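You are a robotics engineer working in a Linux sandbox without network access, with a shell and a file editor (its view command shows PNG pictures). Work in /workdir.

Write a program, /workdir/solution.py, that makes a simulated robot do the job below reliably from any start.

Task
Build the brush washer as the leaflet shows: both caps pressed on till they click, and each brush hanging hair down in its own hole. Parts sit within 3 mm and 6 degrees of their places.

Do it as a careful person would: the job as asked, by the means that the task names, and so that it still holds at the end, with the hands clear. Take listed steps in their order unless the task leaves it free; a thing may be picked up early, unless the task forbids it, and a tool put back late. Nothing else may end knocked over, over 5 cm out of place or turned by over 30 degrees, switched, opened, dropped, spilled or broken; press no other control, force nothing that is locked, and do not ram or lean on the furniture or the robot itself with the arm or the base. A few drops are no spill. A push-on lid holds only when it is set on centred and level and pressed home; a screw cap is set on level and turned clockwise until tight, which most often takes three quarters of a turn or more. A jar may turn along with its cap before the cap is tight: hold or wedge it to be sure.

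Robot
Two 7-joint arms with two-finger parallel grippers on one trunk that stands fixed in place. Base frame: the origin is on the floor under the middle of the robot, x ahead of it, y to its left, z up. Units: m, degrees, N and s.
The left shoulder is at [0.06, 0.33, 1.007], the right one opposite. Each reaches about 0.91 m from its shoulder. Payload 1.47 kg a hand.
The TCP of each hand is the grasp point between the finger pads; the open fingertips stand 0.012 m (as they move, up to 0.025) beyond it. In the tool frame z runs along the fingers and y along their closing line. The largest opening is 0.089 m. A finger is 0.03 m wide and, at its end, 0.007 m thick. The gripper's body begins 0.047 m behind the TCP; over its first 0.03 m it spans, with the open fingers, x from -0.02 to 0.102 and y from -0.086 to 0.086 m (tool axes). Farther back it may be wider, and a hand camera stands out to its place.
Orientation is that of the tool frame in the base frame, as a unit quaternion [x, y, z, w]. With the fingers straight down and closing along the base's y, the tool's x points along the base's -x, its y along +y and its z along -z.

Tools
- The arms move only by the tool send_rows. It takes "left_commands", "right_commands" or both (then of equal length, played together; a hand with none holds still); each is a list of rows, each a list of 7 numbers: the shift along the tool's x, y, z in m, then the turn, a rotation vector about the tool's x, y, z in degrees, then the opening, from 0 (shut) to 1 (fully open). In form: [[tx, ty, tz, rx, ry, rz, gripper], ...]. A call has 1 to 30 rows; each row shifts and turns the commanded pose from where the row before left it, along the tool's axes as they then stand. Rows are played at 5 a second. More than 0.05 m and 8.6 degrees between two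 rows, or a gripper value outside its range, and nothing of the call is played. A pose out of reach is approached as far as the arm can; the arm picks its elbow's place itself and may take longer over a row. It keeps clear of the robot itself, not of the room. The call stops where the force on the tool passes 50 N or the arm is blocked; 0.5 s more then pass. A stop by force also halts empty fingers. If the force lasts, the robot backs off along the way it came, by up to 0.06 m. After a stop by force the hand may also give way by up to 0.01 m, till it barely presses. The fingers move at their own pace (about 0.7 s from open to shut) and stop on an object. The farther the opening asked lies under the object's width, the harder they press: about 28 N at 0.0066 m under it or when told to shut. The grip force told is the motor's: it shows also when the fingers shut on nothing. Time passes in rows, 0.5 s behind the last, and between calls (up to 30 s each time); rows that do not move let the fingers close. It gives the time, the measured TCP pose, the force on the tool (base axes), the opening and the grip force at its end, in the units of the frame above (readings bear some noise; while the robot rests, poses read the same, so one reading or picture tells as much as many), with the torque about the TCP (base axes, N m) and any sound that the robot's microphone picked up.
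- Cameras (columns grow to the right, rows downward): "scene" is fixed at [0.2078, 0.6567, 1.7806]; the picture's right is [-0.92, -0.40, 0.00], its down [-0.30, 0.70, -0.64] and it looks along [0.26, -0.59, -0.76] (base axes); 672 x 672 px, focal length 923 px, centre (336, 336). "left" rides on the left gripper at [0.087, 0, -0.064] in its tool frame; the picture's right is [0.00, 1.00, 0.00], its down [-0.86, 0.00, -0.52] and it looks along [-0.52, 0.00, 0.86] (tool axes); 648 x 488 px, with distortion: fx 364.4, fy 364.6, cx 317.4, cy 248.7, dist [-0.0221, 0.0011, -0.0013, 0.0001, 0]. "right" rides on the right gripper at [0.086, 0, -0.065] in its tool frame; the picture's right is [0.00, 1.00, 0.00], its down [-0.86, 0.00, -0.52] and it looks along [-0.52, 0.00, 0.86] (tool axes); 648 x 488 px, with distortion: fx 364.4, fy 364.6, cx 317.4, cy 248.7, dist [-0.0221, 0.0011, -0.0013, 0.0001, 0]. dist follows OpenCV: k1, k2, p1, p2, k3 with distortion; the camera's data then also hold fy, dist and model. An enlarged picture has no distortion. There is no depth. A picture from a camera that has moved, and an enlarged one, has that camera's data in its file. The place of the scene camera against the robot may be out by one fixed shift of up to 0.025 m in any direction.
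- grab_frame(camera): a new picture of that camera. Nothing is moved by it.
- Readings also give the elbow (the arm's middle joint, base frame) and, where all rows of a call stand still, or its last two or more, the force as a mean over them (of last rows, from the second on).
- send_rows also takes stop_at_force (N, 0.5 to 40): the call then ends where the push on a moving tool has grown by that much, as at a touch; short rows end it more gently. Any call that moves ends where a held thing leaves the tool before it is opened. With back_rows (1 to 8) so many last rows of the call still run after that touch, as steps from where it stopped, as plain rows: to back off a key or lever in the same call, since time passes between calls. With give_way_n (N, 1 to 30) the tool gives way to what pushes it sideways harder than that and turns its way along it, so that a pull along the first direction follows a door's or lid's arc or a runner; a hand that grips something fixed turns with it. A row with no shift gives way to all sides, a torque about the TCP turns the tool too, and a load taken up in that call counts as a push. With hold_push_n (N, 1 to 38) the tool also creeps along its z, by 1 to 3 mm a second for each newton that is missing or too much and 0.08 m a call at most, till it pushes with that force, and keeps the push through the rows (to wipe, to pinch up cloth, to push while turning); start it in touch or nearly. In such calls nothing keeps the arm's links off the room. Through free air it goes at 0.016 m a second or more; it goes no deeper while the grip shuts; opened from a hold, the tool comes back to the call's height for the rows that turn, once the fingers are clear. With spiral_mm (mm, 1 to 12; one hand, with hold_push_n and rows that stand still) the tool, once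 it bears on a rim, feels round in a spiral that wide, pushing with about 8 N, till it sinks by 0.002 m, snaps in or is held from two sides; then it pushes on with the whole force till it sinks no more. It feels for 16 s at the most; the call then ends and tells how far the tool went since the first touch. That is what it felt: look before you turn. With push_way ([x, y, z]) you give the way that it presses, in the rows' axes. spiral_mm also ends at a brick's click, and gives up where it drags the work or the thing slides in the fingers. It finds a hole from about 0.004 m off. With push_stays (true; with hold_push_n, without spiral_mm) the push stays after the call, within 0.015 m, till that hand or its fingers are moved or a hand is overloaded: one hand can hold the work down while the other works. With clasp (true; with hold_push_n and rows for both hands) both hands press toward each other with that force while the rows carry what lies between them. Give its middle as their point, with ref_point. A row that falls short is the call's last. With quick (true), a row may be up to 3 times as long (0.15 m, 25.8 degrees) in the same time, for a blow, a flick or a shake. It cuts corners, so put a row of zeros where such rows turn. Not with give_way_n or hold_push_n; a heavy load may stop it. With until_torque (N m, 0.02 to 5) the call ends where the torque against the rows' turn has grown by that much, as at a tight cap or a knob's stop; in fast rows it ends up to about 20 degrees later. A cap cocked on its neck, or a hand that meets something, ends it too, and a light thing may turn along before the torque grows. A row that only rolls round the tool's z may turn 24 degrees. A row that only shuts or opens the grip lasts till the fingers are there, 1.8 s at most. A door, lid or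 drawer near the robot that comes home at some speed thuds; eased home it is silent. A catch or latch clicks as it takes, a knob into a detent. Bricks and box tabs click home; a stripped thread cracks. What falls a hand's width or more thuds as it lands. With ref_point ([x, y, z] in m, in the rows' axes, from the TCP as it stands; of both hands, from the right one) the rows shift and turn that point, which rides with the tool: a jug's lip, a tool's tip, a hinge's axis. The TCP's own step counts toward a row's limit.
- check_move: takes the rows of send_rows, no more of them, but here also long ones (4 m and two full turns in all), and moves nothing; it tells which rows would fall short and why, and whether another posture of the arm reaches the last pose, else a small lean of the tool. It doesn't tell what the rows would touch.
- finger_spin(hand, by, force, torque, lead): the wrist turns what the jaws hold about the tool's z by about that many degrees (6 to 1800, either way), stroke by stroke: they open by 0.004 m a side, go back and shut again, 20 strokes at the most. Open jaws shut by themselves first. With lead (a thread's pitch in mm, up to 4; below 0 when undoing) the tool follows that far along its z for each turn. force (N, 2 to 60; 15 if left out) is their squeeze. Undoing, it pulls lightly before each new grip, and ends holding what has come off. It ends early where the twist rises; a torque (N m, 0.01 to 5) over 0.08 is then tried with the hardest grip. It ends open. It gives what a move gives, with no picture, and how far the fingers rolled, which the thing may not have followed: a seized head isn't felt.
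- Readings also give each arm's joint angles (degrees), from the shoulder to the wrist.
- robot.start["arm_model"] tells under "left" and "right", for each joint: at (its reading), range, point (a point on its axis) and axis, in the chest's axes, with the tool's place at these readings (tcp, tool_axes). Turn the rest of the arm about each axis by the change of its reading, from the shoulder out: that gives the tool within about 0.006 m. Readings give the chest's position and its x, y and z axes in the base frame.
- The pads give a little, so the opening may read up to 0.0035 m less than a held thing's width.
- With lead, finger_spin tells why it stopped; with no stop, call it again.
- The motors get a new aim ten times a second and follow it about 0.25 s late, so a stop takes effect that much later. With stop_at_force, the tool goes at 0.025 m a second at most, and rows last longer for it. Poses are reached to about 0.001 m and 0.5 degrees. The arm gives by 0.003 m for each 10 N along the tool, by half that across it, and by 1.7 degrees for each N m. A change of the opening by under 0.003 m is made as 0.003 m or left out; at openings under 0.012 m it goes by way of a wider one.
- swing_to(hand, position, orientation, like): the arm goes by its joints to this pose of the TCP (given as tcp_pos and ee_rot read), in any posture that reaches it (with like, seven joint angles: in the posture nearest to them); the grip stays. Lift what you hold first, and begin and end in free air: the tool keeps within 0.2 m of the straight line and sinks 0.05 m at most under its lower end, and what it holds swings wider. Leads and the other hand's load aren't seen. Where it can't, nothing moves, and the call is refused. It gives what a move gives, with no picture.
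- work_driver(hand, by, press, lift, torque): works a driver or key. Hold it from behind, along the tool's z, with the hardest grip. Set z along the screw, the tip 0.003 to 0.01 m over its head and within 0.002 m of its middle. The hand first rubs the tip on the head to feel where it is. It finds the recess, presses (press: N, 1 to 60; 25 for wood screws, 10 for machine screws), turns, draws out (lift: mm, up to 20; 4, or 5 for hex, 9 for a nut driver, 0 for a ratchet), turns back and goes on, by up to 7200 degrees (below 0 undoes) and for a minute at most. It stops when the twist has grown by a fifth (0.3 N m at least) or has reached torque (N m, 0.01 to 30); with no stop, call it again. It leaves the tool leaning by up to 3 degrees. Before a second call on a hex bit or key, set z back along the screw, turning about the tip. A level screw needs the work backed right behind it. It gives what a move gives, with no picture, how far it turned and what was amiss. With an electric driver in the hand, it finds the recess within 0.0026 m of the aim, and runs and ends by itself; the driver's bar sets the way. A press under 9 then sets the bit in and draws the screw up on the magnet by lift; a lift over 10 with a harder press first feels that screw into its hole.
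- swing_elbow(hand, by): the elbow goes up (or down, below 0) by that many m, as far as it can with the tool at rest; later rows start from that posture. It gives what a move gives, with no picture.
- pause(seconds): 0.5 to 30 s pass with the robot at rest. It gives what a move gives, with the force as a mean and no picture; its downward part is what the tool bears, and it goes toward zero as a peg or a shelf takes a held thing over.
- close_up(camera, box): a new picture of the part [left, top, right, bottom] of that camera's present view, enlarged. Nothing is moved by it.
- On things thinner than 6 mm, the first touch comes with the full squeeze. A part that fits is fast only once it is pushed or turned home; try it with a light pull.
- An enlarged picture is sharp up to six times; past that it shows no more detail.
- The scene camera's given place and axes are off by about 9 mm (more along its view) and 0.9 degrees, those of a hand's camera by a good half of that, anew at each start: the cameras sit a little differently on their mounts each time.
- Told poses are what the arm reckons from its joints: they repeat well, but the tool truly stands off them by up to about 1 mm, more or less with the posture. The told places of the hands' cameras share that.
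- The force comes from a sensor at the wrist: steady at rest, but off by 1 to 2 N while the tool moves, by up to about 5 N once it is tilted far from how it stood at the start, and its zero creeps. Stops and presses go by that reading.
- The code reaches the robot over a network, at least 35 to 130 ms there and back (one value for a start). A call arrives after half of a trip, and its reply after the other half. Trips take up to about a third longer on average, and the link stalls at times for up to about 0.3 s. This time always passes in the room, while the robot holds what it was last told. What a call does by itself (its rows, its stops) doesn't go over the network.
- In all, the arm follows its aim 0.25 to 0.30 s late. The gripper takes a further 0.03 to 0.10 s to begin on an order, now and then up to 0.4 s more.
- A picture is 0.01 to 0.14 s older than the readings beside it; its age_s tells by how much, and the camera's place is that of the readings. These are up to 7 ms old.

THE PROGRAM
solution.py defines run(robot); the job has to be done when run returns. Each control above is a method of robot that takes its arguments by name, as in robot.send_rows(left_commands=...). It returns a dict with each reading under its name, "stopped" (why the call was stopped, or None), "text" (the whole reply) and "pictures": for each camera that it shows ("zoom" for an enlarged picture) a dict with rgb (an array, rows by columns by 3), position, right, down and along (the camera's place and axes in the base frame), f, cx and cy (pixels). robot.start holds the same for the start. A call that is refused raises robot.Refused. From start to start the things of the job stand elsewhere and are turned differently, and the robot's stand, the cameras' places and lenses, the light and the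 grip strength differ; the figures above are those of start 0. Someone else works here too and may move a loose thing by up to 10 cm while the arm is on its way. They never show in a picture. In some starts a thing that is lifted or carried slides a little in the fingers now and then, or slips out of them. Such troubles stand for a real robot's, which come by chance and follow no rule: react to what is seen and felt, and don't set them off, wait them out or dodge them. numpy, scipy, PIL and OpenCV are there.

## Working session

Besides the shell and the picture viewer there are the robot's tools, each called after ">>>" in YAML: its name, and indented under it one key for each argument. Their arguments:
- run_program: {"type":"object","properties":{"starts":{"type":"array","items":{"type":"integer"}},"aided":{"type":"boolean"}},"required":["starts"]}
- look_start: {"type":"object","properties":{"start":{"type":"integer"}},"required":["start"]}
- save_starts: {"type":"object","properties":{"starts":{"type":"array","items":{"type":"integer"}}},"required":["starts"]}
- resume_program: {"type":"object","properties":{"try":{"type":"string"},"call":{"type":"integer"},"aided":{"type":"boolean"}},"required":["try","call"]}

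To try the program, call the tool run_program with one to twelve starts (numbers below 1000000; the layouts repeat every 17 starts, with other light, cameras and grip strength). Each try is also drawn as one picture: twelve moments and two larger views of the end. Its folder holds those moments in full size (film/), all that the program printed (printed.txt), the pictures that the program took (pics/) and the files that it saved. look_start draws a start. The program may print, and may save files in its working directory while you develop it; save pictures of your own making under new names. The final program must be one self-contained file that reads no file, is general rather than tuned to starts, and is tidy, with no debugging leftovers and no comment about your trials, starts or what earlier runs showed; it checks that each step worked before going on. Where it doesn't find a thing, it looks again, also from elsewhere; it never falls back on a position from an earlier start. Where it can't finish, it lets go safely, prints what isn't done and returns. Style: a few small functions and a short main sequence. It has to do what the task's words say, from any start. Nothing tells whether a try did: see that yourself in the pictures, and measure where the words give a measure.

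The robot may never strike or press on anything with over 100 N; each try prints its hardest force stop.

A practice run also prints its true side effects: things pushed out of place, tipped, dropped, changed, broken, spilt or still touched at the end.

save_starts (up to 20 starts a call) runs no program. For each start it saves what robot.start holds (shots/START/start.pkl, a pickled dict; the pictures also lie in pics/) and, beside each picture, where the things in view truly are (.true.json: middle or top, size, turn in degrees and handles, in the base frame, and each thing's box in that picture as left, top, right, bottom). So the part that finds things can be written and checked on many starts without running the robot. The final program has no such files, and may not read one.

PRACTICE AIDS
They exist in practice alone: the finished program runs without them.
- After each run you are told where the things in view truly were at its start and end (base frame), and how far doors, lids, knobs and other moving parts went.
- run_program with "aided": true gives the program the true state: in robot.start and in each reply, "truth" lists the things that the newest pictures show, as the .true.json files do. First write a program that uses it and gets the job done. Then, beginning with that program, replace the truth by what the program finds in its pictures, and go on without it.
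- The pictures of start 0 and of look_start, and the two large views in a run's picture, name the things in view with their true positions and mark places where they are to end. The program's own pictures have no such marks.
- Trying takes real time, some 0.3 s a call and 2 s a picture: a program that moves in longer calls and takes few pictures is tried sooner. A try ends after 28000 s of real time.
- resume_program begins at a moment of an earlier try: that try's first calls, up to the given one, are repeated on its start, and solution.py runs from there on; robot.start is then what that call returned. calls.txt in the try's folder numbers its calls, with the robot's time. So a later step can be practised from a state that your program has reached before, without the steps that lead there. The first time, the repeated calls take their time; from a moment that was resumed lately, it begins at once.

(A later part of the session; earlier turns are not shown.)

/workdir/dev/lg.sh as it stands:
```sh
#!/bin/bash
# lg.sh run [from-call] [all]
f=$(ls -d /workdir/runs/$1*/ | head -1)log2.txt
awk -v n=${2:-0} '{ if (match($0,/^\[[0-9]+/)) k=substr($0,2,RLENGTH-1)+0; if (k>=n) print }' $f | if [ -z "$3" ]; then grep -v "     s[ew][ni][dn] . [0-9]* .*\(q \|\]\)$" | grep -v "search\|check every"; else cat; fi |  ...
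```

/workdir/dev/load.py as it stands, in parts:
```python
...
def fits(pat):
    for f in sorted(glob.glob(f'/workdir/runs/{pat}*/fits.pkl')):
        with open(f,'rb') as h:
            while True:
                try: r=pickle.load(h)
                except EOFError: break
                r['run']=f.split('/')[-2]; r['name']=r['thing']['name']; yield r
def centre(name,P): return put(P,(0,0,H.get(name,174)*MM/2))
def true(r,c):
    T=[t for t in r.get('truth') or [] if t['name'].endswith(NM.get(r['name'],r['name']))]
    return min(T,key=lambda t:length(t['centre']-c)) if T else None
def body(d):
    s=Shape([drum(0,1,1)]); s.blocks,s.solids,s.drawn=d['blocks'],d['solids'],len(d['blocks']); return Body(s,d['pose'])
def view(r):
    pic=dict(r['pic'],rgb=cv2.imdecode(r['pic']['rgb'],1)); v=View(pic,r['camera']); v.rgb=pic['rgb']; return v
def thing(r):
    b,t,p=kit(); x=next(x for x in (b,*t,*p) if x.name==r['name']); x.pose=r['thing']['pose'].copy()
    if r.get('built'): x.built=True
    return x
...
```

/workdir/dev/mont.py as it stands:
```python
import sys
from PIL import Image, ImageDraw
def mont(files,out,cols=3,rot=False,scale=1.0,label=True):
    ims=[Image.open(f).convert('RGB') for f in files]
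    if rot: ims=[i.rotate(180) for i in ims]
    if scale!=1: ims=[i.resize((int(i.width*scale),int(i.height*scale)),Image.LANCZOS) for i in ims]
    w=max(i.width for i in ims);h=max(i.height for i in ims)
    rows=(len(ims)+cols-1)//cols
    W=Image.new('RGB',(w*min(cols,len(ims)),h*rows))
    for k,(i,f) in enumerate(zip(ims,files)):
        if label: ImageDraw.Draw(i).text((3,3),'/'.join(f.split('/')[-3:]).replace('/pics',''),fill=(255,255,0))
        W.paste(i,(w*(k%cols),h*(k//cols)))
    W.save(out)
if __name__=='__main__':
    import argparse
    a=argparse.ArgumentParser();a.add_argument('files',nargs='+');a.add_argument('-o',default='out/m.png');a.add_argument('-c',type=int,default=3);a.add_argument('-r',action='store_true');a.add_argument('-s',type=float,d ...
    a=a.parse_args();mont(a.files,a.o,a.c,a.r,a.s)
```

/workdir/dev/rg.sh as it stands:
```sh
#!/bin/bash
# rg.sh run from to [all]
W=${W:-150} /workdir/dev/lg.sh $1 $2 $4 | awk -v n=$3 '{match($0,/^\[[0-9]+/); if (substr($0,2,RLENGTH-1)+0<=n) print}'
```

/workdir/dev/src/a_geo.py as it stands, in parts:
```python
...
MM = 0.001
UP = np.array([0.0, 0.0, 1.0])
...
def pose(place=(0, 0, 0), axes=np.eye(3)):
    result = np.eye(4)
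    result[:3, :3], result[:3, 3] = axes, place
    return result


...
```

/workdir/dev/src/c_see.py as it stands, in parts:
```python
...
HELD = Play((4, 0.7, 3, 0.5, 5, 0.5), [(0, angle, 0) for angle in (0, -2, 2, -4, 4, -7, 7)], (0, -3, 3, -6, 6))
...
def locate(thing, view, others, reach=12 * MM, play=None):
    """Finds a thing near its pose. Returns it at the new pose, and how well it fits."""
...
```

```bash
cd /workdir && W=170 dev/rg.sh 036_start124 128 215 all | head -110
```

```text
[128 178s] see pot 0.67 at [592.7 205.2 764. ] moved [-0. -0. -0.] [-0. -0. 3.] err [ 0.7 0.2 -0. ] tilt 0
[129 179s] send l 1 [593.7 205.3 832.5] F [-0.1, 0.3, 0.1] w 84.9 0 q 
[130 180s] send l 1 [592.8 206.2 826.1] F [0.1, 0.2, -0.2] w 84.9 0 q 
[131 182s] send l 4 [592.7 205.1 807.6] F [0.2, 0.2, -0.2] w 84.9 0 q 
[132 183s] send l 1 [592.6 204.2 807.8] F [-0.2, 0.2, -0.2] w 57.9 28 q 
[133 184s] send l 2 [592.1 204.2 827.7] F [0.3, 0.6, -0.9] w 57.9 28 q 
[133 184s] VANT pot [-20. 60. 0.]
[134 188s] send l 10 [593.3 -79.6 907.3] F [-0.1, 0.4, -1.0] w 57.9 28 q [-10, 40, 56, 101, -60, 32, 38]
[135 191s] send l 2 [591.6 -81. 846.8] F [0.2, 0.3, -0.7] w 57.9 28 q 
[137 192s] see base 0.67 at [ 641.2 -136.7 760. ] moved [-0. -0. 0.] [ 0. -0. 0.1] err [1.2 0.3 0. ] tilt 0
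[139 194s] held pot 0.54 at [-22.4 -0. 36.8] moved [ 0.2 -0.1 -0.7] [-0.1 0.1 -0. ] err [ 0.2 -0.4 0.8] tilt 0
[140 196s] send l 3 [ 611.4 -141. 846.5] F [-0.1, 0.5, -0.9] w 57.9 28 q 
[141 197s] send l 1 [ 611.7 -141.1 833.4] F [0.0, 0.4, -0.7] w 57.9 27 q 
[142 198s] send l 1 [ 612.2 -141.1 828.6] F [0.0, 0.3, -0.9] w 57.9 28 q 
[143 199s] send l 1 [ 610.5 -141.5 826.5] F [0.1, 0.5, -0.9] w 57.9 28 q 
[144 200s] send l 1 [ 612.2 -141.1 823. ] F [-0.3, 0.3, -0.8] w 57.9 28 q 
[145 201s] send l 1 [ 612. -140.9 819.8] F [0.1, 0.0, -0.8] w 57.9 28 q stopped in row 1 (left hand): 
[146 203s] send l 4 [ 612.1 -140.2 849.6] F [0.2, 0.5, -1.0] w 56.7 27 q 
[146 203s] VANT pot [-20. 60. 0.]
[147 205s] send l 3 [591.7 -82. 849.6] F [0.1, 0.3, -0.1] w 0.0 20 q stopped in row 3 (left hand): the held thing left the tool; the commanded pose is now the measured on
[147 205s] MISHAP the pot slipped out of the fingers
[148 207s] send l 1 [591.4 -82.3 849.2] F [0.4, 0.3, -0.2] w 9.9 0 q 
[149 208s] send l 4 [591.4 -81.9 999.7] F [0.2, 0.5, -0.3] w 9.9 0 q 
[150 210s] send l 1 [ 591.3 -82.3 1000.1] F [0.1, 0.4, 0.0] w 88.8 0 q 
[151 215s] send l 17 [ 421. 449.7 1099. ] F [0.0, 0.3, -0.3] w 88.8 0 q [-130, 71, 138, 138, -53, 75, 23]
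[152 216s] send l 1 [ 419.4 451.1 1100.3] F [0.0, 0.2, -0.2] w 88.8 0 q 
[153 220s] send r 11 [ 553.9 -99.2 1101.1] F [0.0, 0.0, 0.0] w 88.8 0 q [-81, 25, 116, 116, -35, 48, 23]
[154 222s] send r 1 [ 555.7 -96.3 1081.5] F [0.0, 0.1, 0.0] w 88.8 0 q 
[156 223s] search pot 1.3s [ 611.8 -140.2 772. ] [ 611.3 -136.1 772. ] [ 583.8 -141.4 801. ] [ 643.7 -140.7 801. ] [ 622.8 -148.3 772. ] [545.2 45.7 793. ] [ 588.9 -162.2
[158 226s] see pot 0.68 at [ 611.6 -140.2 772. ] moved [-0.1 -0. 0. ] [ 0. 0. -3.] err [ 0.6 -0.2 0. ] tilt 0
[158 226s] see pot 0.69 at [ 611.6 -140.1 772.5] moved [-0.2 0.1 0.5] [-0. 0. -3.] err [ 0.6 -0.1 0.5] tilt 0
[159 229s] send r 9 [ 476.2 -58.5 1082. ] F [-0.7, 1.4, 0.7] w 88.8 0 q [-93, 5, 149, 117, -61, 76, 108]
[160 230s] send r 1 [ 476.6 -58.9 1054.8] F [-0.4, 0.9, 0.8] w 88.8 0 q 
[163 235s] send r 14 [ 555.9 -286.9 1055.5] F [0.4, 0.0, -0.9] w 88.8 0 q [-88, 87, 110, 122, -45, 59, -38]
[164 236s] send r 1 [ 554.9 -288.2 1055.4] F [0.4, -0.4, -1.0] w 88.8 0 q 
[167 240s] send r 8 [ 555.8 -97.4 1079.2] F [0.1, 0.0, -0.1] w 88.8 0 q [-73, 32, 111, 117, -46, 50, 32]
[168 241s] send r 1 [ 555.6 -96. 1081.2] F [0.0, 0.0, -0.1] w 88.8 0 q 
[168 241s] TRI pot 0.67 at [ 611.6 -140.4 772.8] axis [-0.01, -0.01, 1.0] err [ 0.4 -0.7 0.8] tilt 0 2.8s
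[170 245s] see pot 0.69 at [ 611.7 -140.2 772. ] moved [ 0.4 -4. 0. ] [ 0. -0. -4.6] err [ 0.7 -0.2 0. ] tilt 0
[170 245s] see pot 0.70 at [ 611.7 -140. 772.7] moved [ 0.4 -3.9 0.7] [-0. -0. -4.5] err [ 0.7 -0. 0.7] tilt 0
[171 249s] send r 9 [ 475.4 -58.6 1081.8] F [-0.5, 0.9, 0.8] w 88.8 0 q [-85, 6, 142, 117, -61, 77, 108]
[172 251s] send r 1 [ 477.5 -58.8 1056.6] F [-0.3, 0.9, 0.9] w 88.8 0 q 
[175 256s] send r 14 [ 554.6 -287.4 1057.1] F [0.5, -0.4, -1.0] w 88.8 0 q [-88, 88, 111, 121, -46, 60, -37]
[176 256s] send r 1 [ 554.8 -287.6 1054.7] F [0.5, -0.5, -0.8] w 88.8 0 q 
[179 260s] send r 8 [ 557.4 -97.2 1081.1] F [0.0, -0.5, -0.3] w 88.8 0 q [-70, 33, 110, 116, -47, 52, 32]
[180 261s] send r 1 [ 554.7 -94.5 1080.9] F [0.0, 0.0, 0.2] w 88.8 0 q 
[180 261s] TRI pot 0.68 at [ 611.4 -140.6 773.1] axis [-0.01, -0.01, 1.0] err [ 0.2 -0.9 1.1] tilt 0 5.1s
[182 265s] see pot 0.13 at [ 582.1 -152.8 801. ] moved [ -1.7 -11.4 -0. ] [0. 0. 6.9] err [ -0.9 -14.5 1. ] tilt 0
[182 265s] see pot 0.31 at [ 582.9 -142.3 790.6] moved [ -0.9 -0.9 -10.4] [-0.1 -0.7 3.8] err [-0.3 -5.5 -9. ] tilt 0
[184 267s] see pot 0.12 at [ 641.7 -143.2 801. ] moved [-2. -2.4 0. ] [-0. -0. -2.2] err [4.6 6.9 1. ] tilt 0
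[184 267s] see pot 0.26 at [ 638.7 -152.6 790.6] moved [ -5.1 -11.9 -10.4] [-0.1 -0.4 4.1] err [ 0.6 -5.5 -9.6] tilt 0
[186 269s] see pot 0.68 at [ 612. -140.3 772. ] moved [-10.8 8. 0. ] [ 0. -0. 1.5] err [ 1. -0.3 0. ] tilt 0
[186 269s] see pot 0.69 at [ 612. -140.2 772.3] moved [-10.8 8.1 0.3] [ 0. -0. 1.5] err [ 1. -0.2 0.3] tilt 0
[187 273s] send r 9 [ 476.6 -59.2 1080.4] F [-0.5, 0.4, 0.3] w 88.8 0 q [-83, 6, 140, 117, -62, 77, 109]
[188 274s] send r 1 [ 476.1 -58.6 1054.8] F [-0.3, 0.5, 0.8] w 88.8 0 q 
[191 278s] send r 14 [ 555.7 -287.3 1054.1] F [-0.1, -1.0, -0.9] w 88.8 0 q [-87, 89, 110, 121, -46, 61, -37]
[192 279s] send r 1 [ 556.2 -288. 1054.8] F [0.5, -0.5, -0.8] w 88.8 0 q 
[195 284s] send r 8 [ 554.2 -94.8 1080.1] F [0.2, 0.0, 0.2] w 88.8 0 q [-70, 34, 111, 116, -49, 52, 33]
[196 285s] send r 1 [ 555.2 -95.4 1079.9] F [-0.2, -0.2, 0.0] w 88.8 0 q 
[196 285s] TRI pot 0.68 at [ 611.5 -140.6 772.9] axis [-0.01, -0.01, 1.0] err [ 0.3 -0.8 0.9] tilt 0 2.4s
[198 288s] see pot 0.34 at [542.3 45.8 793. ] moved [-2.9 0.1 0. ] [ 0. -0. -2.5] err [-40.8 187.2 -7. ] tilt 0
[198 288s] see pot 0.31 at [542.7 45.1 796.7] moved [-2.5 -0.6 3.7] [ 0. -0.1 -2.8] err [-40.3 186.4 -3.3] tilt 0
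[200 290s] see pot 0.14 at [ 591.9 -162.5 801. ] moved [ 3. -0.3 -0. ] [-0. 0. 0.7] err [-6.4 2.5 1. ] tilt 0
[200 290s] see pot 0.25 at [ 601.3 -164.8 803.3] moved [12.4 -2.6 2.3] [ 0.4 -0.2 -1.8] err [ 4. -0.4 3.5] tilt 0
[202 293s] see pot 0.16 at [693.9 39.2 764. ] moved [-1.5 -5.8 -0. ] [-0. -0. 6.] err [ 82.9 179.2 -8. ] tilt 0
[202 293s] see pot 0.19 at [695.4 41.1 760.2] moved [-0. -3.9 -3.8] [0.5 0.1 2.9] err [ 84.4 180.9 -11.8] tilt 0
[203 297s] send r 11 [ 420.3 -447.4 1101.4] F [-0.2, 0.0, 0.5] w 88.8 0 q [-124, 75, 138, 137, -56, 80, 26]
[204 299s] send r 1 [ 419.1 -450.5 1100.4] F [-0.1, -0.2, 0.1] w 88.8 0 q 
[205 299s] check every row is in reach
[205 299s] PLAN pot right grip [0] head 27 roll -0.01 ext 0.390 crowd 0.0; head 22 roll -0.00 ext 0.391 crowd 0.0; 2.7s
[206 305s] send r 11 [ 612.2 -142.9 1097.6] F [-0.1, -0.3, 0.2] w 84.9 0 q [-64, 42, 104, 106, -53, 58, 25]
[207 314s] send r 5 [ 610.3 -140.2 917.5] F [0.1, -0.2, 0.1] w 84.9 0 q 
[209 315s] see pot 0.45 at [ 611.9 -139.3 773.1] moved [ 0.5 1.3 -0. ] [-0. 0. 0.5] err [0.7 0.4 1.1] tilt 0
[210 318s] send r 2 [ 611.8 -139.2 847. ] F [0.1, -0.2, 0.1] w 84.9 0 q 
[212 320s] see pot 0.40 at [ 611.8 -139.7 773.1] moved [-0. -0.4 -0. ] [-0. 0. -7.9] err [0.6 0. 1.1] tilt 0
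[213 321s] send r 2 [ 612.1 -140.4 841.1] F [-0.1, -0.3, 0.2] w 84.9 0 q 
[214 322s] send r 1 [ 611.2 -139.6 834.8] F [-0.1, -0.2, 0.3] w 84.9 0 q 
[215 324s] send r 4 [ 611.7 -140. 816.8] F [0.2, -0.2, 0.3] w 84.9 0 q 
```

```bash
cd /workdir && grep -h "^\[14[4-7] " runs/036_start124/log2.txt | cut -c1-420; echo; W=190 dev/rg.sh 036_start124 318 420 all | grep -v "see base\|VANT" | head -100
```

```text
[144 200s]     send l 1 [ 612.2 -141.1  823. ] F [-0.3, 0.3, -0.8] w 57.9 28 q 
[145 201s]     send l 1 [ 612.  -140.9  819.8] F [0.1, 0.0, -0.8] w 57.9 28 q  stopped in row 1 (left hand): the force on the tool changed by as much as was asked; the commanded pose now lies on the row's line, as far along as the tool got
[146 203s]     send l 4 [ 612.1 -140.2  849.6] F [0.2, 0.5, -1.0] w 56.7 27 q 
[146 203s] VANT pot [-20.  60.   0.]
[147 205s]     send l 3 [591.7 -82.  849.6] F [0.1, 0.3, -0.1] w 0.0 20 q  stopped in row 3 (left hand): the held thing left the tool; the commanded pose is now the measured one
[147 205s] MISHAP the pot slipped out of the fingers

[318 487s] send l 5 [661.6 4.6 940.1] F [0.0, 0.0, -1.4] w 13.5 28 q 
[319 488s] send l 1 [661.6 4.1 941.2] F [0.1, 0.2, -1.1] w 13.5 28 q 
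[323 490s] held post 0.23 at [-59.2 -2.1 108.5] moved [ 6. -1.9 -1.6] [-0.1 3.9 -0.1] err [ 0.5 2. 24.1] tilt 1
[324 492s] send l 2 [661.4 -35. 940.9] F [0.2, 0.0, -1.0] w 13.5 28 q 
[325 493s] send l 1 [661.3 -35. 928.1] F [-0.5, 0.1, -1.4] w 13.5 28 q 
[326 494s] send l 1 [661.5 -35.8 923.6] F [-0.6, 0.6, -0.8] w 13.5 28 q 
[327 495s] send l 1 [661.6 -35.8 921.5] F [0.1, 0.3, -0.5] w 13.5 28 q 
[328 496s] send l 1 [661.4 -35.9 921.5] F [-0.7, 1.1, 3.5] w 13.5 28 q 
[329 497s] send l 3 [661.2 -35.6 921.5] F [0.5, 0.6, 0.2] w 13.5 28 q stopped in row 3 (left hand): 
[330 498s] send l 4 [661.3 -35.3 951.3] F [0.2, 0.3, -1.2] w 13.5 27 q 
[331 500s] send l 2 [661.1 2.9 951.6] F [0.1, 0.3, -1.0] w 13.5 28 q 
[332 502s] send l 1 [661.5 5.8 940.2] F [0.0, 0.3, -0.9] w 13.5 28 q 
[336 505s] held post 0.20 at [-60.9 -3.2 112.3] moved [ 4.2 -3. 2.2] [ 0. -0.2 0. ] err [ 7.3 0.6 20.3] tilt 1
[337 506s] send l 3 [661.9 -35.5 939.9] F [0.0, 0.6, -0.9] w 13.5 28 q 
[338 507s] send l 1 [661.1 -34.9 928.7] F [0.5, -0.2, -1.1] w 13.5 28 q 
[339 508s] send l 1 [660.7 -35.6 923. ] F [0.8, 0.4, -1.0] w 13.5 28 q 
[340 509s] send l 1 [660.8 -35.7 921.3] F [0.4, 0.2, 0.5] w 13.5 28 q 
[341 510s] send l 1 [660.7 -35.8 921.3] F [-0.2, 1.0, 4.1] w 13.5 28 q 
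[342 511s] send l 3 [661. -36. 921.3] F [0.7, 0.2, 0.4] w 13.5 28 q stopped in row 3 (left hand): 
[343 513s] send l 4 [661.6 -35.1 951.5] F [0.3, 0.7, -1.4] w 13.5 28 q 
[344 514s] send l 2 [660.5 3.9 951.4] F [0.2, 1.0, -1.2] w 13.5 28 q 
[345 515s] send l 1 [661. 4.1 940.6] F [0.1, 0.6, -0.9] w 13.5 28 q 
[349 518s] held post 0.17 at [-58.9 2.5 116.9] moved [6.3 2.7 6.8] [0.1 2. 0.1] err [ 5.9 -5.6 17.1] tilt 0
[350 520s] send l 2 [663.8 -33.7 940.5] F [0.1, 0.3, -0.9] w 13.5 28 q 
[351 522s] send l 1 [662.3 -36.3 928.6] F [0.0, 0.8, -1.3] w 13.5 28 q 
[352 523s] send l 1 [662.7 -36.1 923.7] F [0.2, 0.4, -1.0] w 13.5 28 q 
[353 524s] send l 1 [662.8 -36. 921.4] F [-0.1, 0.7, 1.4] w 13.5 28 q 
[354 525s] send l 1 [662.8 -35.8 921.4] F [-0.9, 0.8, 5.6] w 13.5 28 q 
[355 526s] send l 3 [662.4 -35.8 921.4] F [0.6, 0.3, 0.4] w 13.5 28 q stopped in row 3 (left hand): 
[356 527s] send l 4 [663.4 -34.9 951.6] F [0.1, 0.4, -1.1] w 13.5 28 q 
[357 529s] send l 2 [661.4 3.7 951.5] F [-0.2, 0.5, -1.2] w 13.5 28 q 
[358 531s] send l 1 [661.8 5.5 940.4] F [-0.1, 0.5, -0.7] w 13.5 28 q 
[362 534s] held post 0.26 at [-62.7 -2.6 107.4] moved [ 2.5 -2.4 -2.7] [-0.1 3.7 -0.1] err [-1.2 3.9 22.6] tilt 1
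[363 536s] send l 3 [659.6 -35.1 940.9] F [-0.1, 0.3, -0.7] w 13.5 28 q 
[364 537s] send l 1 [660.4 -35.4 928. ] F [0.9, 1.2, -0.9] w 13.5 28 q 
[365 538s] send l 1 [660.3 -36.1 923.4] F [1.4, 1.5, -1.0] w 13.5 28 q 
[366 539s] send l 1 [659.6 -35.5 922.6] F [1.4, 1.0, 1.4] w 13.5 28 q 
[367 540s] send l 1 [659.7 -35.7 922.6] F [0.5, 2.2, 8.1] w 13.5 28 q 
[368 541s] send l 3 [659.6 -35.9 922.5] F [1.3, 1.0, 0.2] w 13.5 28 q stopped in row 3 (left hand): 
[369 543s] send l 4 [659. -35. 952.3] F [0.0, 0.6, -1.0] w 13.5 28 q 
[370 544s] send l 2 [661.2 5.2 951.8] F [0.1, 0.7, -0.9] w 13.5 28 q 
[371 545s] send l 1 [661.2 4.6 941.2] F [0.1, 0.4, -0.7] w 13.5 28 q 
[375 548s] held post 0.24 at [-62.4 -1.8 113. ] moved [ 2.8 -1.6 2.9] [-0.1 -0.2 -0.1] err [ 4.5 -0.2 19.8] tilt 1
[376 549s] send l 2 [662. -34.8 940.5] F [0.6, 0.6, -1.1] w 13.5 28 q 
[377 550s] send l 1 [661.2 -34.3 928. ] F [-1.4, -0.4, -1.1] w 13.5 28 q 
[378 551s] send l 1 [661.5 -33.8 924.8] F [-1.0, -0.7, -0.9] w 13.5 28 q 
[379 552s] send l 1 [661.7 -33.8 922.5] F [-0.9, -1.1, 2.2] w 13.5 28 q 
[380 553s] send l 1 [661.1 -33.6 922.5] F [-0.8, -0.5, 7.4] w 13.5 28 q 
[381 554s] send l 3 [662.3 -33.7 922.4] F [0.2, -1.4, 0.0] w 13.5 28 q stopped in row 3 (left hand): 
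[382 556s] send l 4 [661.6 -33.6 952.3] F [0.0, 0.3, -1.2] w 13.5 28 q 
[383 558s] send l 2 [661.5 4. 952.1] F [0.0, 0.2, -1.0] w 13.5 28 q 
[384 558s] send l 1 [662.4 5. 941.4] F [0.0, 0.3, -1.0] w 13.5 28 q 
[388 561s] held post 0.22 at [-62.2 -0.6 109.3] moved [ 2.9 -0.4 -0.9] [0.3 2.4 0.2] err [ 0.3 0.9 23.3] tilt 1
[389 564s] send l 3 [661.3 -35. 940.7] F [0.0, 0.0, -1.0] w 13.5 28 q 
[390 565s] send l 1 [661.2 -36. 928.4] F [-0.4, 0.5, -1.0] w 13.5 27 q 
[391 566s] send l 1 [661.3 -36.5 923.5] F [0.5, 1.2, -1.1] w 13.5 28 q 
[392 566s] send l 1 [661. -37.3 922.7] F [0.9, 2.4, 2.3] w 13.5 28 q 
[393 567s] send l 1 [661. -37.6 922.7] F [0.1, 3.0, 7.5] w 13.5 28 q 
[394 568s] send l 3 [660.6 -37.7 922.5] F [0.5, 0.5, 0.1] w 13.5 28 q stopped in row 3 (left hand): 
[395 570s] send l 4 [661. -38. 952.6] F [0.0, 0.3, -1.0] w 13.5 28 q 
[395 570s] MISHAP the post does not go in
[396 572s] send l 6 [680. 154.5 954.1] F [0.1, -0.1, -0.7] w 13.5 28 q 
[397 574s] send l 1 [682.1 157.3 922.6] F [0.3, -0.1, -1.2] w 13.5 28 q 
[398 575s] send l 1 [681.3 156.9 917.6] F [0.3, -0.4, -1.2] w 13.5 28 q 
[399 576s] send l 1 [681.6 155.9 916. ] F [0.8, 0.4, 1.7] w 13.5 28 q 
[400 577s] send l 5 [681.9 155.7 916. ] F [0.9, 0.2, 0.2] w 13.5 28 q stopped in row 2 (left hand): 
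[401 578s] send l 1 [682. 155.7 916. ] F [0.0, 0.6, -0.6] w 33.6 0 q 
[402 580s] send l 3 [681. 155.4 991.3] F [0.2, 0.2, -0.7] w 33.6 0 q 
[403 581s] send l 1 [681.2 155.8 991.1] F [0.2, 0.4, -0.6] w 88.8 0 q 
[404 582s] send l 1 [681.2 155.7 991.1] F [0.0, 0.3, -0.7] w 88.8 0 q 
[405 583s] send l 1 [681.1 155.4 999.5] F [0.0, 0.2, -0.7] w 88.8 0 q 
[406 584s] send l 1 [681.1 155.4 999.2] F [0.0, 0.5, -0.4] w 88.8 0 q 
[407 588s] send l 13 [ 419.5 448.9 1101.1] F [0.0, 0.6, -0.6] w 88.8 0 q [-121, 78, 138, 137, -59, 83, 28]
[408 590s] send l 1 [ 419.2 450.3 1099.8] F [0.1, 0.6, -0.5] w 88.8 0 q 
[409 593s] send l 11 [ 647.2 163.3 1099.3] F [0.1, 0.3, -0.5] w 88.8 0 q [-57, 45, 100, 100, -61, 64, 35]
[410 594s] send l 1 [ 648.3 166.2 1079.7] F [0.1, 0.4, -0.6] w 88.8 0 q 
[412 595s] search post 1.3s [689.9 69.2 768.7] [684.6 155.2 766.1] [642.4 78.6 767.4] [ 711. -141.7 779. ] [780.1 -32.7 767. ] [816.6 106. 762.2] [773.6 42.7 762. ] [773.7 91.8 762.1] [597.8
[414 597s] see post 0.38 at [693.7 68.3 768.8] moved [ 3.7 -0.9 0.1] [-0.1 -1.7 0. ] err [ 4.5 -68.6 1.6] tilt 3
[414 597s] see post 0.38 at [687.1 67.1 764.7] moved [-2.8 -2.1 -4. ] [-0.2 0.5 -2.9] err [ 1.8 -69.7 -2.5] tilt 3
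[416 600s] see post 0.74 at [684.3 155.2 766.1] moved [-0.3 -0.1 0. ] [0. 0.1 0. ] err [0.7 0.5 0.6] tilt 3
[417 604s] send l 11 [ 421.2 449.7 1099.9] F [0.1, 0.2, -0.7] w 88.8 0 q [-121, 78, 138, 137, -59, 83, 27]
[418 605s] send l 1 [ 420.1 450.4 1101.1] F [0.2, 0.8, -0.5] w 88.8 0 q 
[419 605s] check every row is in reach
[419 605s] PLAN post left grip [0] head -15 roll -0.01 ext 0.463 crowd 0.0; head -23 roll 0.00 ext 0.509 crowd 0.0; 6.3s
[420 612s] send l 11 [ 683. 154.4 1098.8] F [0.0, 0.1, -0.7] w 33.9 0 q [-46, 45, 92, 89, -61, 66, 33]
```

```bash
cd /workdir && W=190 dev/rg.sh 036_start124 303 324 all | grep -v "VANT" | head -40; ls runs/036_start124/v32[0-9]* runs/036_start124/v33*
```

```text
[303 460s] send l 22 [ 416.9 448.8 1101.5] F [0.0, 0.4, -0.3] w 88.8 0 q [-119, 80, 139, 137, -61, 86, 29]
[304 461s] send l 1 [ 420.9 450.4 1099.6] F [0.1, 0.3, -0.1] w 88.8 0 q 
[304 461s] ===== post
[305 461s] check every row is in reach
[305 461s] PLAN post left grip [0] head -15 roll 0.00 ext 0.450 crowd 0.0; head -23 roll 0.00 ext 0.510 crowd 0.0; 5.6s
[306 468s] send l 11 [ 679.4 152.8 1102.5] F [0.0, 0.4, -0.4] w 34.5 0 q [-48, 50, 98, 92, -68, 67, 36]
[307 473s] send l 3 [681.2 157. 992.7] F [0.1, 0.2, -0.3] w 34.5 0 q 
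[309 474s] see post 0.81 at [684.9 154.1 766. ] moved [-0.6 -0.1 0. ] [-0. 0.2 -0. ] err [0.6 0.3 0.5] tilt 0
[310 478s] send l 3 [680.7 155.3 922.5] F [-0.2, 0.2, -0.3] w 34.5 0 q 
[312 479s] see post 0.85 at [684.9 154.5 766. ] moved [-0. 0.4 -0. ] [ 0. -0. 0.] err [0.5 0.6 0.5] tilt 0
[313 480s] send l 1 [680.7 156.7 917.8] F [0.1, 0.1, -0.6] w 34.5 0 q 
[314 481s] send l 1 [680. 155.5 911. ] F [0.1, 0.4, -0.4] w 34.5 0 q 
[315 482s] send l 4 [681.6 156.3 893. ] F [0.4, 0.5, -0.9] w 34.5 0 q 
[316 484s] send l 1 [681.6 156.3 893.9] F [0.0, 0.4, -0.3] w 14.1 28 q 
[317 485s] send l 2 [681.3 156.2 913.5] F [-0.2, 0.2, -1.4] w 13.5 27 q 
[318 487s] send l 5 [661.6 4.6 940.1] F [0.0, 0.0, -1.4] w 13.5 28 q 
[319 488s] send l 1 [661.6 4.1 941.2] F [0.1, 0.2, -1.1] w 13.5 28 q 
[321 489s] see base 0.47 at [ 641.9 -136. 760. ] moved [-0. 0.1 -0. ] [-0. 0. -0.] err [0.9 0. 0. ] tilt 0
[323 490s] held post 0.23 at [-59.2 -2.1 108.5] moved [ 6. -1.9 -1.6] [-0.1 3.9 -0.1] err [ 0.5 2. 24.1] tilt 1
[324 492s] send l 2 [661.4 -35. 940.9] F [0.2, 0.0, -1.0] w 13.5 28 q 
runs/036_start124/v321_base.jpg
runs/036_start124/v323_post.jpg
runs/036_start124/v334_base.jpg
runs/036_start124/v336_post.jpg
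```

```bash
cd /workdir && W=190 dev/rg.sh 036_start130 518 556 all | grep  "see\|LEAN" | head -40; ls runs/036_start130/v5[2-5]*
```

```text
[522 741s] see base 0.50 at [469.4 20.4 760. ] moved [-5.9 1.2 0. ] [ 0. 0. -0.2] err [-3.6 -0.6 0. ] tilt 0
[522 741s] see cap 0.84 at [509.3 -73.6 923. ] moved [3.1 0.7 0. ] [-0. -0. 3.] err [0.3 0.4 0. ] tilt 0
[522 741s] LEAN right [3.1 0.7] 3.2 [-0.3 -0.1]
[526 745s] see base 0.54 at [472.5 19.6 760. ] moved [ 3.1 -0.8 0. ] [-0. 0. 0.2] err [-0.5 -1.4 0. ] tilt 0
[526 745s] see cap 0.85 at [506.3 117.2 923. ] moved [-0.9 2.1 0. ] [-0. -0. 3.] err [0.3 0.2 0. ] tilt 1
[526 745s] LEAN right [-0.9 2.1] 2.3 [-2.7 0.9]
[530 749s] see base 0.55 at [473.3 20.7 760. ] moved [ 0.8 1.1 -0. ] [-0. -0. -0.5] err [ 0.3 -0.3 0. ] tilt 0
[547 771s] see base 0.71 at [473.2 20.2 760. ] moved [-0. -0.5 0. ] [-0. -0. 0.] err [ 0.2 -0.8 0. ] tilt 0
[547 771s] see cap 0.85 at [509.5 -74.4 923. ] moved [-0.2 0.2 0. ] [-0. -0. 3.] err [-0.5 -0.4 0. ] tilt 0
[547 771s] LEAN right [-0.2 0.2] 0.3 [ 0.7 -0.1]
[551 777s] see base 0.67 at [473. 19.5 760. ] moved [-0.3 -0.7 0. ] [ 0. -0. 0.1] err [-0. -1.5 0. ] tilt 0
[551 777s] see cap 0.86 at [508. 115.6 923. ] moved [-0.5 1. 0. ] [-0. -0. 4.5] err [-0. 0.6 0. ] tilt 0
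[551 777s] LEAN right [-0.5 1. ] 1.1 [-0.7 -1.1]
runs/036_start130/v522_base.jpg
runs/036_start130/v522_cap.jpg
runs/036_start130/v526_base.jpg
runs/036_start130/v526_cap.jpg
runs/036_start130/v530_base.jpg
runs/036_start130/v547_base.jpg
runs/036_start130/v547_cap.jpg
runs/036_start130/v551_base.jpg
runs/036_start130/v551_cap.jpg
runs/036_start130/v558_base.jpg
runs/036_start130/v558_pot.jpg
```

```bash
cd /workdir && python3 dev/mont.py runs/036_start124/v323_post.jpg runs/036_start130/v522_base.jpg runs/036_start130/v526_base.jpg runs/036_start130/v551_base.jpg -c 2 -s 1 -o out/a.png; W=190 dev/rg.sh 036_start130 440 520 | grep "see base" | tail -12
```

```text
[447 619s] see base 0.30 at [472.8 19.9 760. ] moved [ 0.5 0.2 -0. ] [0. 0. 0.1] err [-0.2 -1.1 0. ] tilt 0
[466 658s] see base 0.49 at [472.2 19.6 760. ] moved [-0.6 -0.2 -0. ] [-0. 0. -0.1] err [-0.8 -1.4 0. ] tilt 0
[481 676s] see base 0.42 at [470.9 19.1 760. ] moved [-1.2 -0.5 0. ] [-0. 0. 1.] err [-2.1 -1.9 0. ] tilt 0
[500 712s] see base 0.59 at [472.3 19.8 760. ] moved [ 1.4 0.7 -0. ] [-0. 0. -1.1] err [-0.7 -1.2 0. ] tilt 0
[515 732s] see base 0.76 at [475.3 19.2 760. ] moved [ 3. -0.6 0. ] [ 0. -0. 0.6] err [ 2.3 -1.8 0. ] tilt 0
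```

View /workdir/out/a.png

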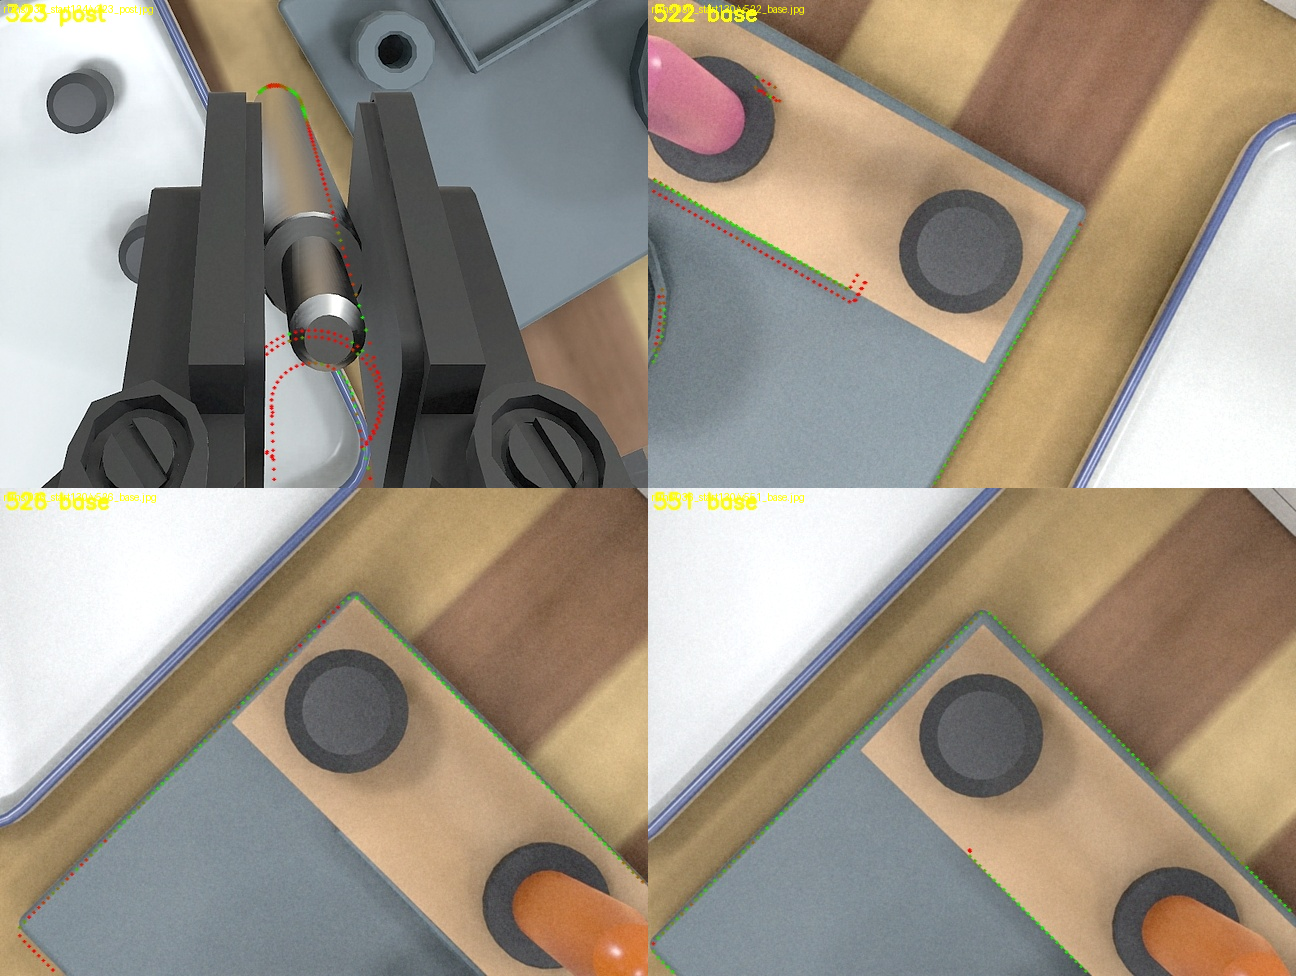

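```bash
cd /workdir && grep -h "  held " runs/036_*/log2.txt runs/025_*/log2.txt | sed 's/.*held \(.*\) \([01]\.[0-9]*\) at.*/\1 \2/; s/^[a-z]* brush/brush/' | python3 -c "
import sys,collections
d=collections.defaultdict(list)
for l in sys.stdin: n,s=l.split(); d[n].append(float(s))
for n,v in d.items(): v.sort(); print(n,len(v),v[:12],v[len(v)//2],v[-1])
"; cat dev/load.py; cat dev/t13.py | head -30
```

```text
pot 26 [0.22, 0.44, 0.45, 0.45, 0.45, 0.45, 0.45, 0.46, 0.48, 0.48, 0.49, 0.49] 0.51 0.6
sieve 24 [0.47, 0.48, 0.57, 0.6, 0.6, 0.6, 0.61, 0.61, 0.63, 0.63, 0.65, 0.65] 0.66 0.72
post 54 [0.17, 0.2, 0.22, 0.23, 0.24, 0.26, 0.51, 0.52, 0.52, 0.53, 0.54, 0.55] 0.62 0.77
rail 23 [0.63, 0.65, 0.68, 0.68, 0.68, 0.71, 0.71, 0.71, 0.72, 0.72, 0.72, 0.74] 0.74 0.88
cap 47 [0.56, 0.57, 0.57, 0.58, 0.58, 0.6, 0.6, 0.61, 0.61, 0.63, 0.63, 0.64] 0.67 0.83
brush 66 [0.37, 0.4, 0.42, 0.42, 0.43, 0.43, 0.43, 0.44, 0.44, 0.44, 0.45, 0.45] 0.49 0.61
import sys,glob,pickle,re,numpy as np,cv2
sys.path.insert(0,'/workdir')
src=''.join(open(f).read() for f in sorted(glob.glob('/workdir/dev/src/*.py')))
import types; S=types.ModuleType('S'); sys.modules['S']=S; exec(compile(src,'src','exec'),S.__dict__)
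from S import *
np.set_printoptions(precision=1,suppress=True,linewidth=200)
NM={'base':'washer base','pot':'rinsing pot','sieve':'pot sieve','post':'washer post','cap':'post cap','rail':'brush rail'}
H={'base':28,'pot':56,'sieve':74,'post':159,'cap':16,'rail':10,'tray':18}
def fits(pat):
    for f in sorted(glob.glob(f'/workdir/runs/{pat}*/fits.pkl')):
        with open(f,'rb') as h:
            while True:
                try: r=pickle.load(h)
                except EOFError: break
                r['run']=f.split('/')[-2]; r['name']=r['thing']['name']; yield r
def centre(name,P): return put(P,(0,0,H.get(name,174)*MM/2))
def true(r,c):
    T=[t for t in r.get('truth') or [] if t['name'].endswith(NM.get(r['name'],r['name']))]
    return min(T,key=lambda t:length(t['centre']-c)) if T else None
def body(d):
    s=Shape([drum(0,1,1)]); s.blocks,s.solids,s.drawn=d['blocks'],d['solids'],len(d['blocks']); return Body(s,d['pose'])
def view(r):
    pic=dict(r['pic'],rgb=cv2.imdecode(r['pic']['rgb'],1)); v=View(pic,r['camera']); v.rgb=pic['rgb']; return v
def thing(r):
    b,t,p=kit(); x=next(x for x in (b,*t,*p) if x.name==r['name']); x.pose=r['thing']['pose'].copy()
    if r.get('built'): x.built=True
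    return x
def draw(v,b,others,name):
    im=v.rgb.astype(np.float32); im=(255*(im/max(np.percentile(im,98),1)).clip(0,1)**.7).astype(np.uint8)
    P,T=outline(b,v,others)
    if len(P):
        P=put(b.pose,P); n,g,w=match(v,P,T@b.pose[:3,:3].T,2)
        for p,k in zip(v.pixels(P),w): cv2.circle(im,tuple((p*16).astype(int).tolist()),18,(int(255*(1-k)),int(255*k),0),-1,cv2.LINE_AA,4)
    cv2.imwrite(name,im[...,::-1])
"""offsets from the base's nominal seats over time"""
from load import *
SE={'rinsing pot':[(0,-30)],'pot sieve':[(0,-30)],'washer post':[(95,36),(-95,36)],'brush rail':[(0,36)],'post cap':[(95,36),(-95,36)],'orange':[(-48,36)],'teal':[(0,36)],'pink':[(48,36)]}
def offs(truth,B):
    out=[]
    for k,ss in SE.items():
        for s in ss:
            p=put(B,np.array([*s,0])*MM); T=[t for t in truth if k in t['name'] and length((t['centre']-p)[:2])<.012]
            if T: out.append(f"{k.split()[-1][:4]}"+str((put(inverse(B),T[0]['centre'])[:2]*1e3-s).round(0).astype(int)).replace('[ ','[').replace('  ',' ')+(f"t{T[0]['tilt']}" if T[0]['tilt'] else ''))
    return ' '.join(out)
if __name__=='__main__':
  run=None
  for r in fits(sys.argv[1]):
    if r['run']!=run: run=r['run']; print(run); last=None;B=None
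    if r['name']=='base' and r['play'] is None and r['score']>.4 and B is None:
        t=true(r,r['found'][:3,3]); B=r['found'].copy(); B[:2,3]=t['centre'][:2]; print(t, bearing(B[:,0]))
    if B is not None and r['n']>int(sys.argv[2]) and r['name'] not in('base',):
        o=offs(r['truth'],B)
        if o!=last and 'rail' in o: print('  ',r['n'],r['name'][:6],o); last=o
```

```bash
cd /workdir/dev && cat > t19.py <<'E'
"""held fits under guesses of a slide"""
from load import *
for pat in sys.argv[1:]:
  for r in fits(pat):
    if r['play']=='HELD' and r['score']<.41:
        v=view(r); th=thing(r); O=[body(o) for o in r['others']]; out=[]
        for s in (0,8,16,24,32):
            f,sc=locate(replace(th,pose=th.pose@pose(-s*MM*UP)),v,O,6*MM,HELD)
            c=centre(r['name'],r['tool']@f.pose); t=true(r,c)
            out.append(f"{sc:.2f}{((c-t['centre'])*1e3).round().astype(int) if t else ''}")
        print(r['run'],r['n'],r['name'],*out,flush=True)
E
python3 t19.py 036 025 024 023 2>&1 | cut -c1-200
```

```text
036_start124 323 post 0.23[ 1  2 24] 0.59[0 0 2] 0.78[1 0 1] 0.78[1 0 0] 0.65[1 0 0]
036_start124 336 post 0.20[ 7  1 20] 0.65[0 0 1] 0.80[1 1 1] 0.77[1 1 1] 0.40[-1  1 -6]
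036_start124 349 post 0.17[ 6 -6 17] 0.78[1 0 0] 0.79[1 0 0] 0.77[1 0 0] 0.49[ 2  0 -3]
036_start124 362 post 0.26[-1  4 23] 0.32[10 -3  3] 0.78[1 0 0] 0.72[1 0 0] 0.48[ 1  0 -4]
036_start124 375 post 0.24[ 5  0 20] 0.75[1 0 1] 0.75[1 0 1] 0.72[1 0 1] 0.70[1 0 0]
036_start124 388 post 0.22[ 0  1 23] 0.48[1 2 2] 0.77[1 1 1] 0.78[0 1 1] 0.68[1 1 0]
036_start132 442 orange brush 0.37[-2  0  3] 0.34[ 0  0 -5] 0.30[  5   2 -18] 0.31[  8   3 -23] 0.32[ 10   4 -29]
025_start115 372 orange brush 0.40[-1 -1  2] 0.42[ 2 -1 -6] 0.41[  4   0 -14] 0.37[  5   0 -16] 0.36[  8   1 -27]
025_start121 127 pot 0.22[ 4  6 20] 0.25[2 0 9] 0.50[0 0 0] 0.52[0 0 0] 0.16[-4  1 -5]
024_start100 81 pot 0.41[0 0 1] 0.23[ 0  0 -1] 0.12[-6  1 -9] 0.10[ -8  -1 -26] 0.09[-10   0 -32]
024_start104 78 pot 0.41[ 0 -2  0] 0.42[ 0 -2 -1] 0.17[-5  1 -8] 0.14[ -3   2 -18] 0.10[-10  -4 -31]
024_start111 78 pot 0.58[-1  2  1] 0.58[-1  2  1] 0.17[-1  2 -6] 0.13[  1   3 -24] 0.14[ -1   0 -27]
024_start111 90 pot 0.55[-1  2  1] 0.55[-1  2  1] 0.15[ -3   6 -14] 0.14[ -3   6 -17] 0.12[-10   0 -27]
024_start111 397 pink brush 0.42[-1  1  3] 0.34[-1  1 -1] 0.34[  5  -1 -19] 0.31[  5  -1 -19] 0.32[ 10  -2 -29]
```

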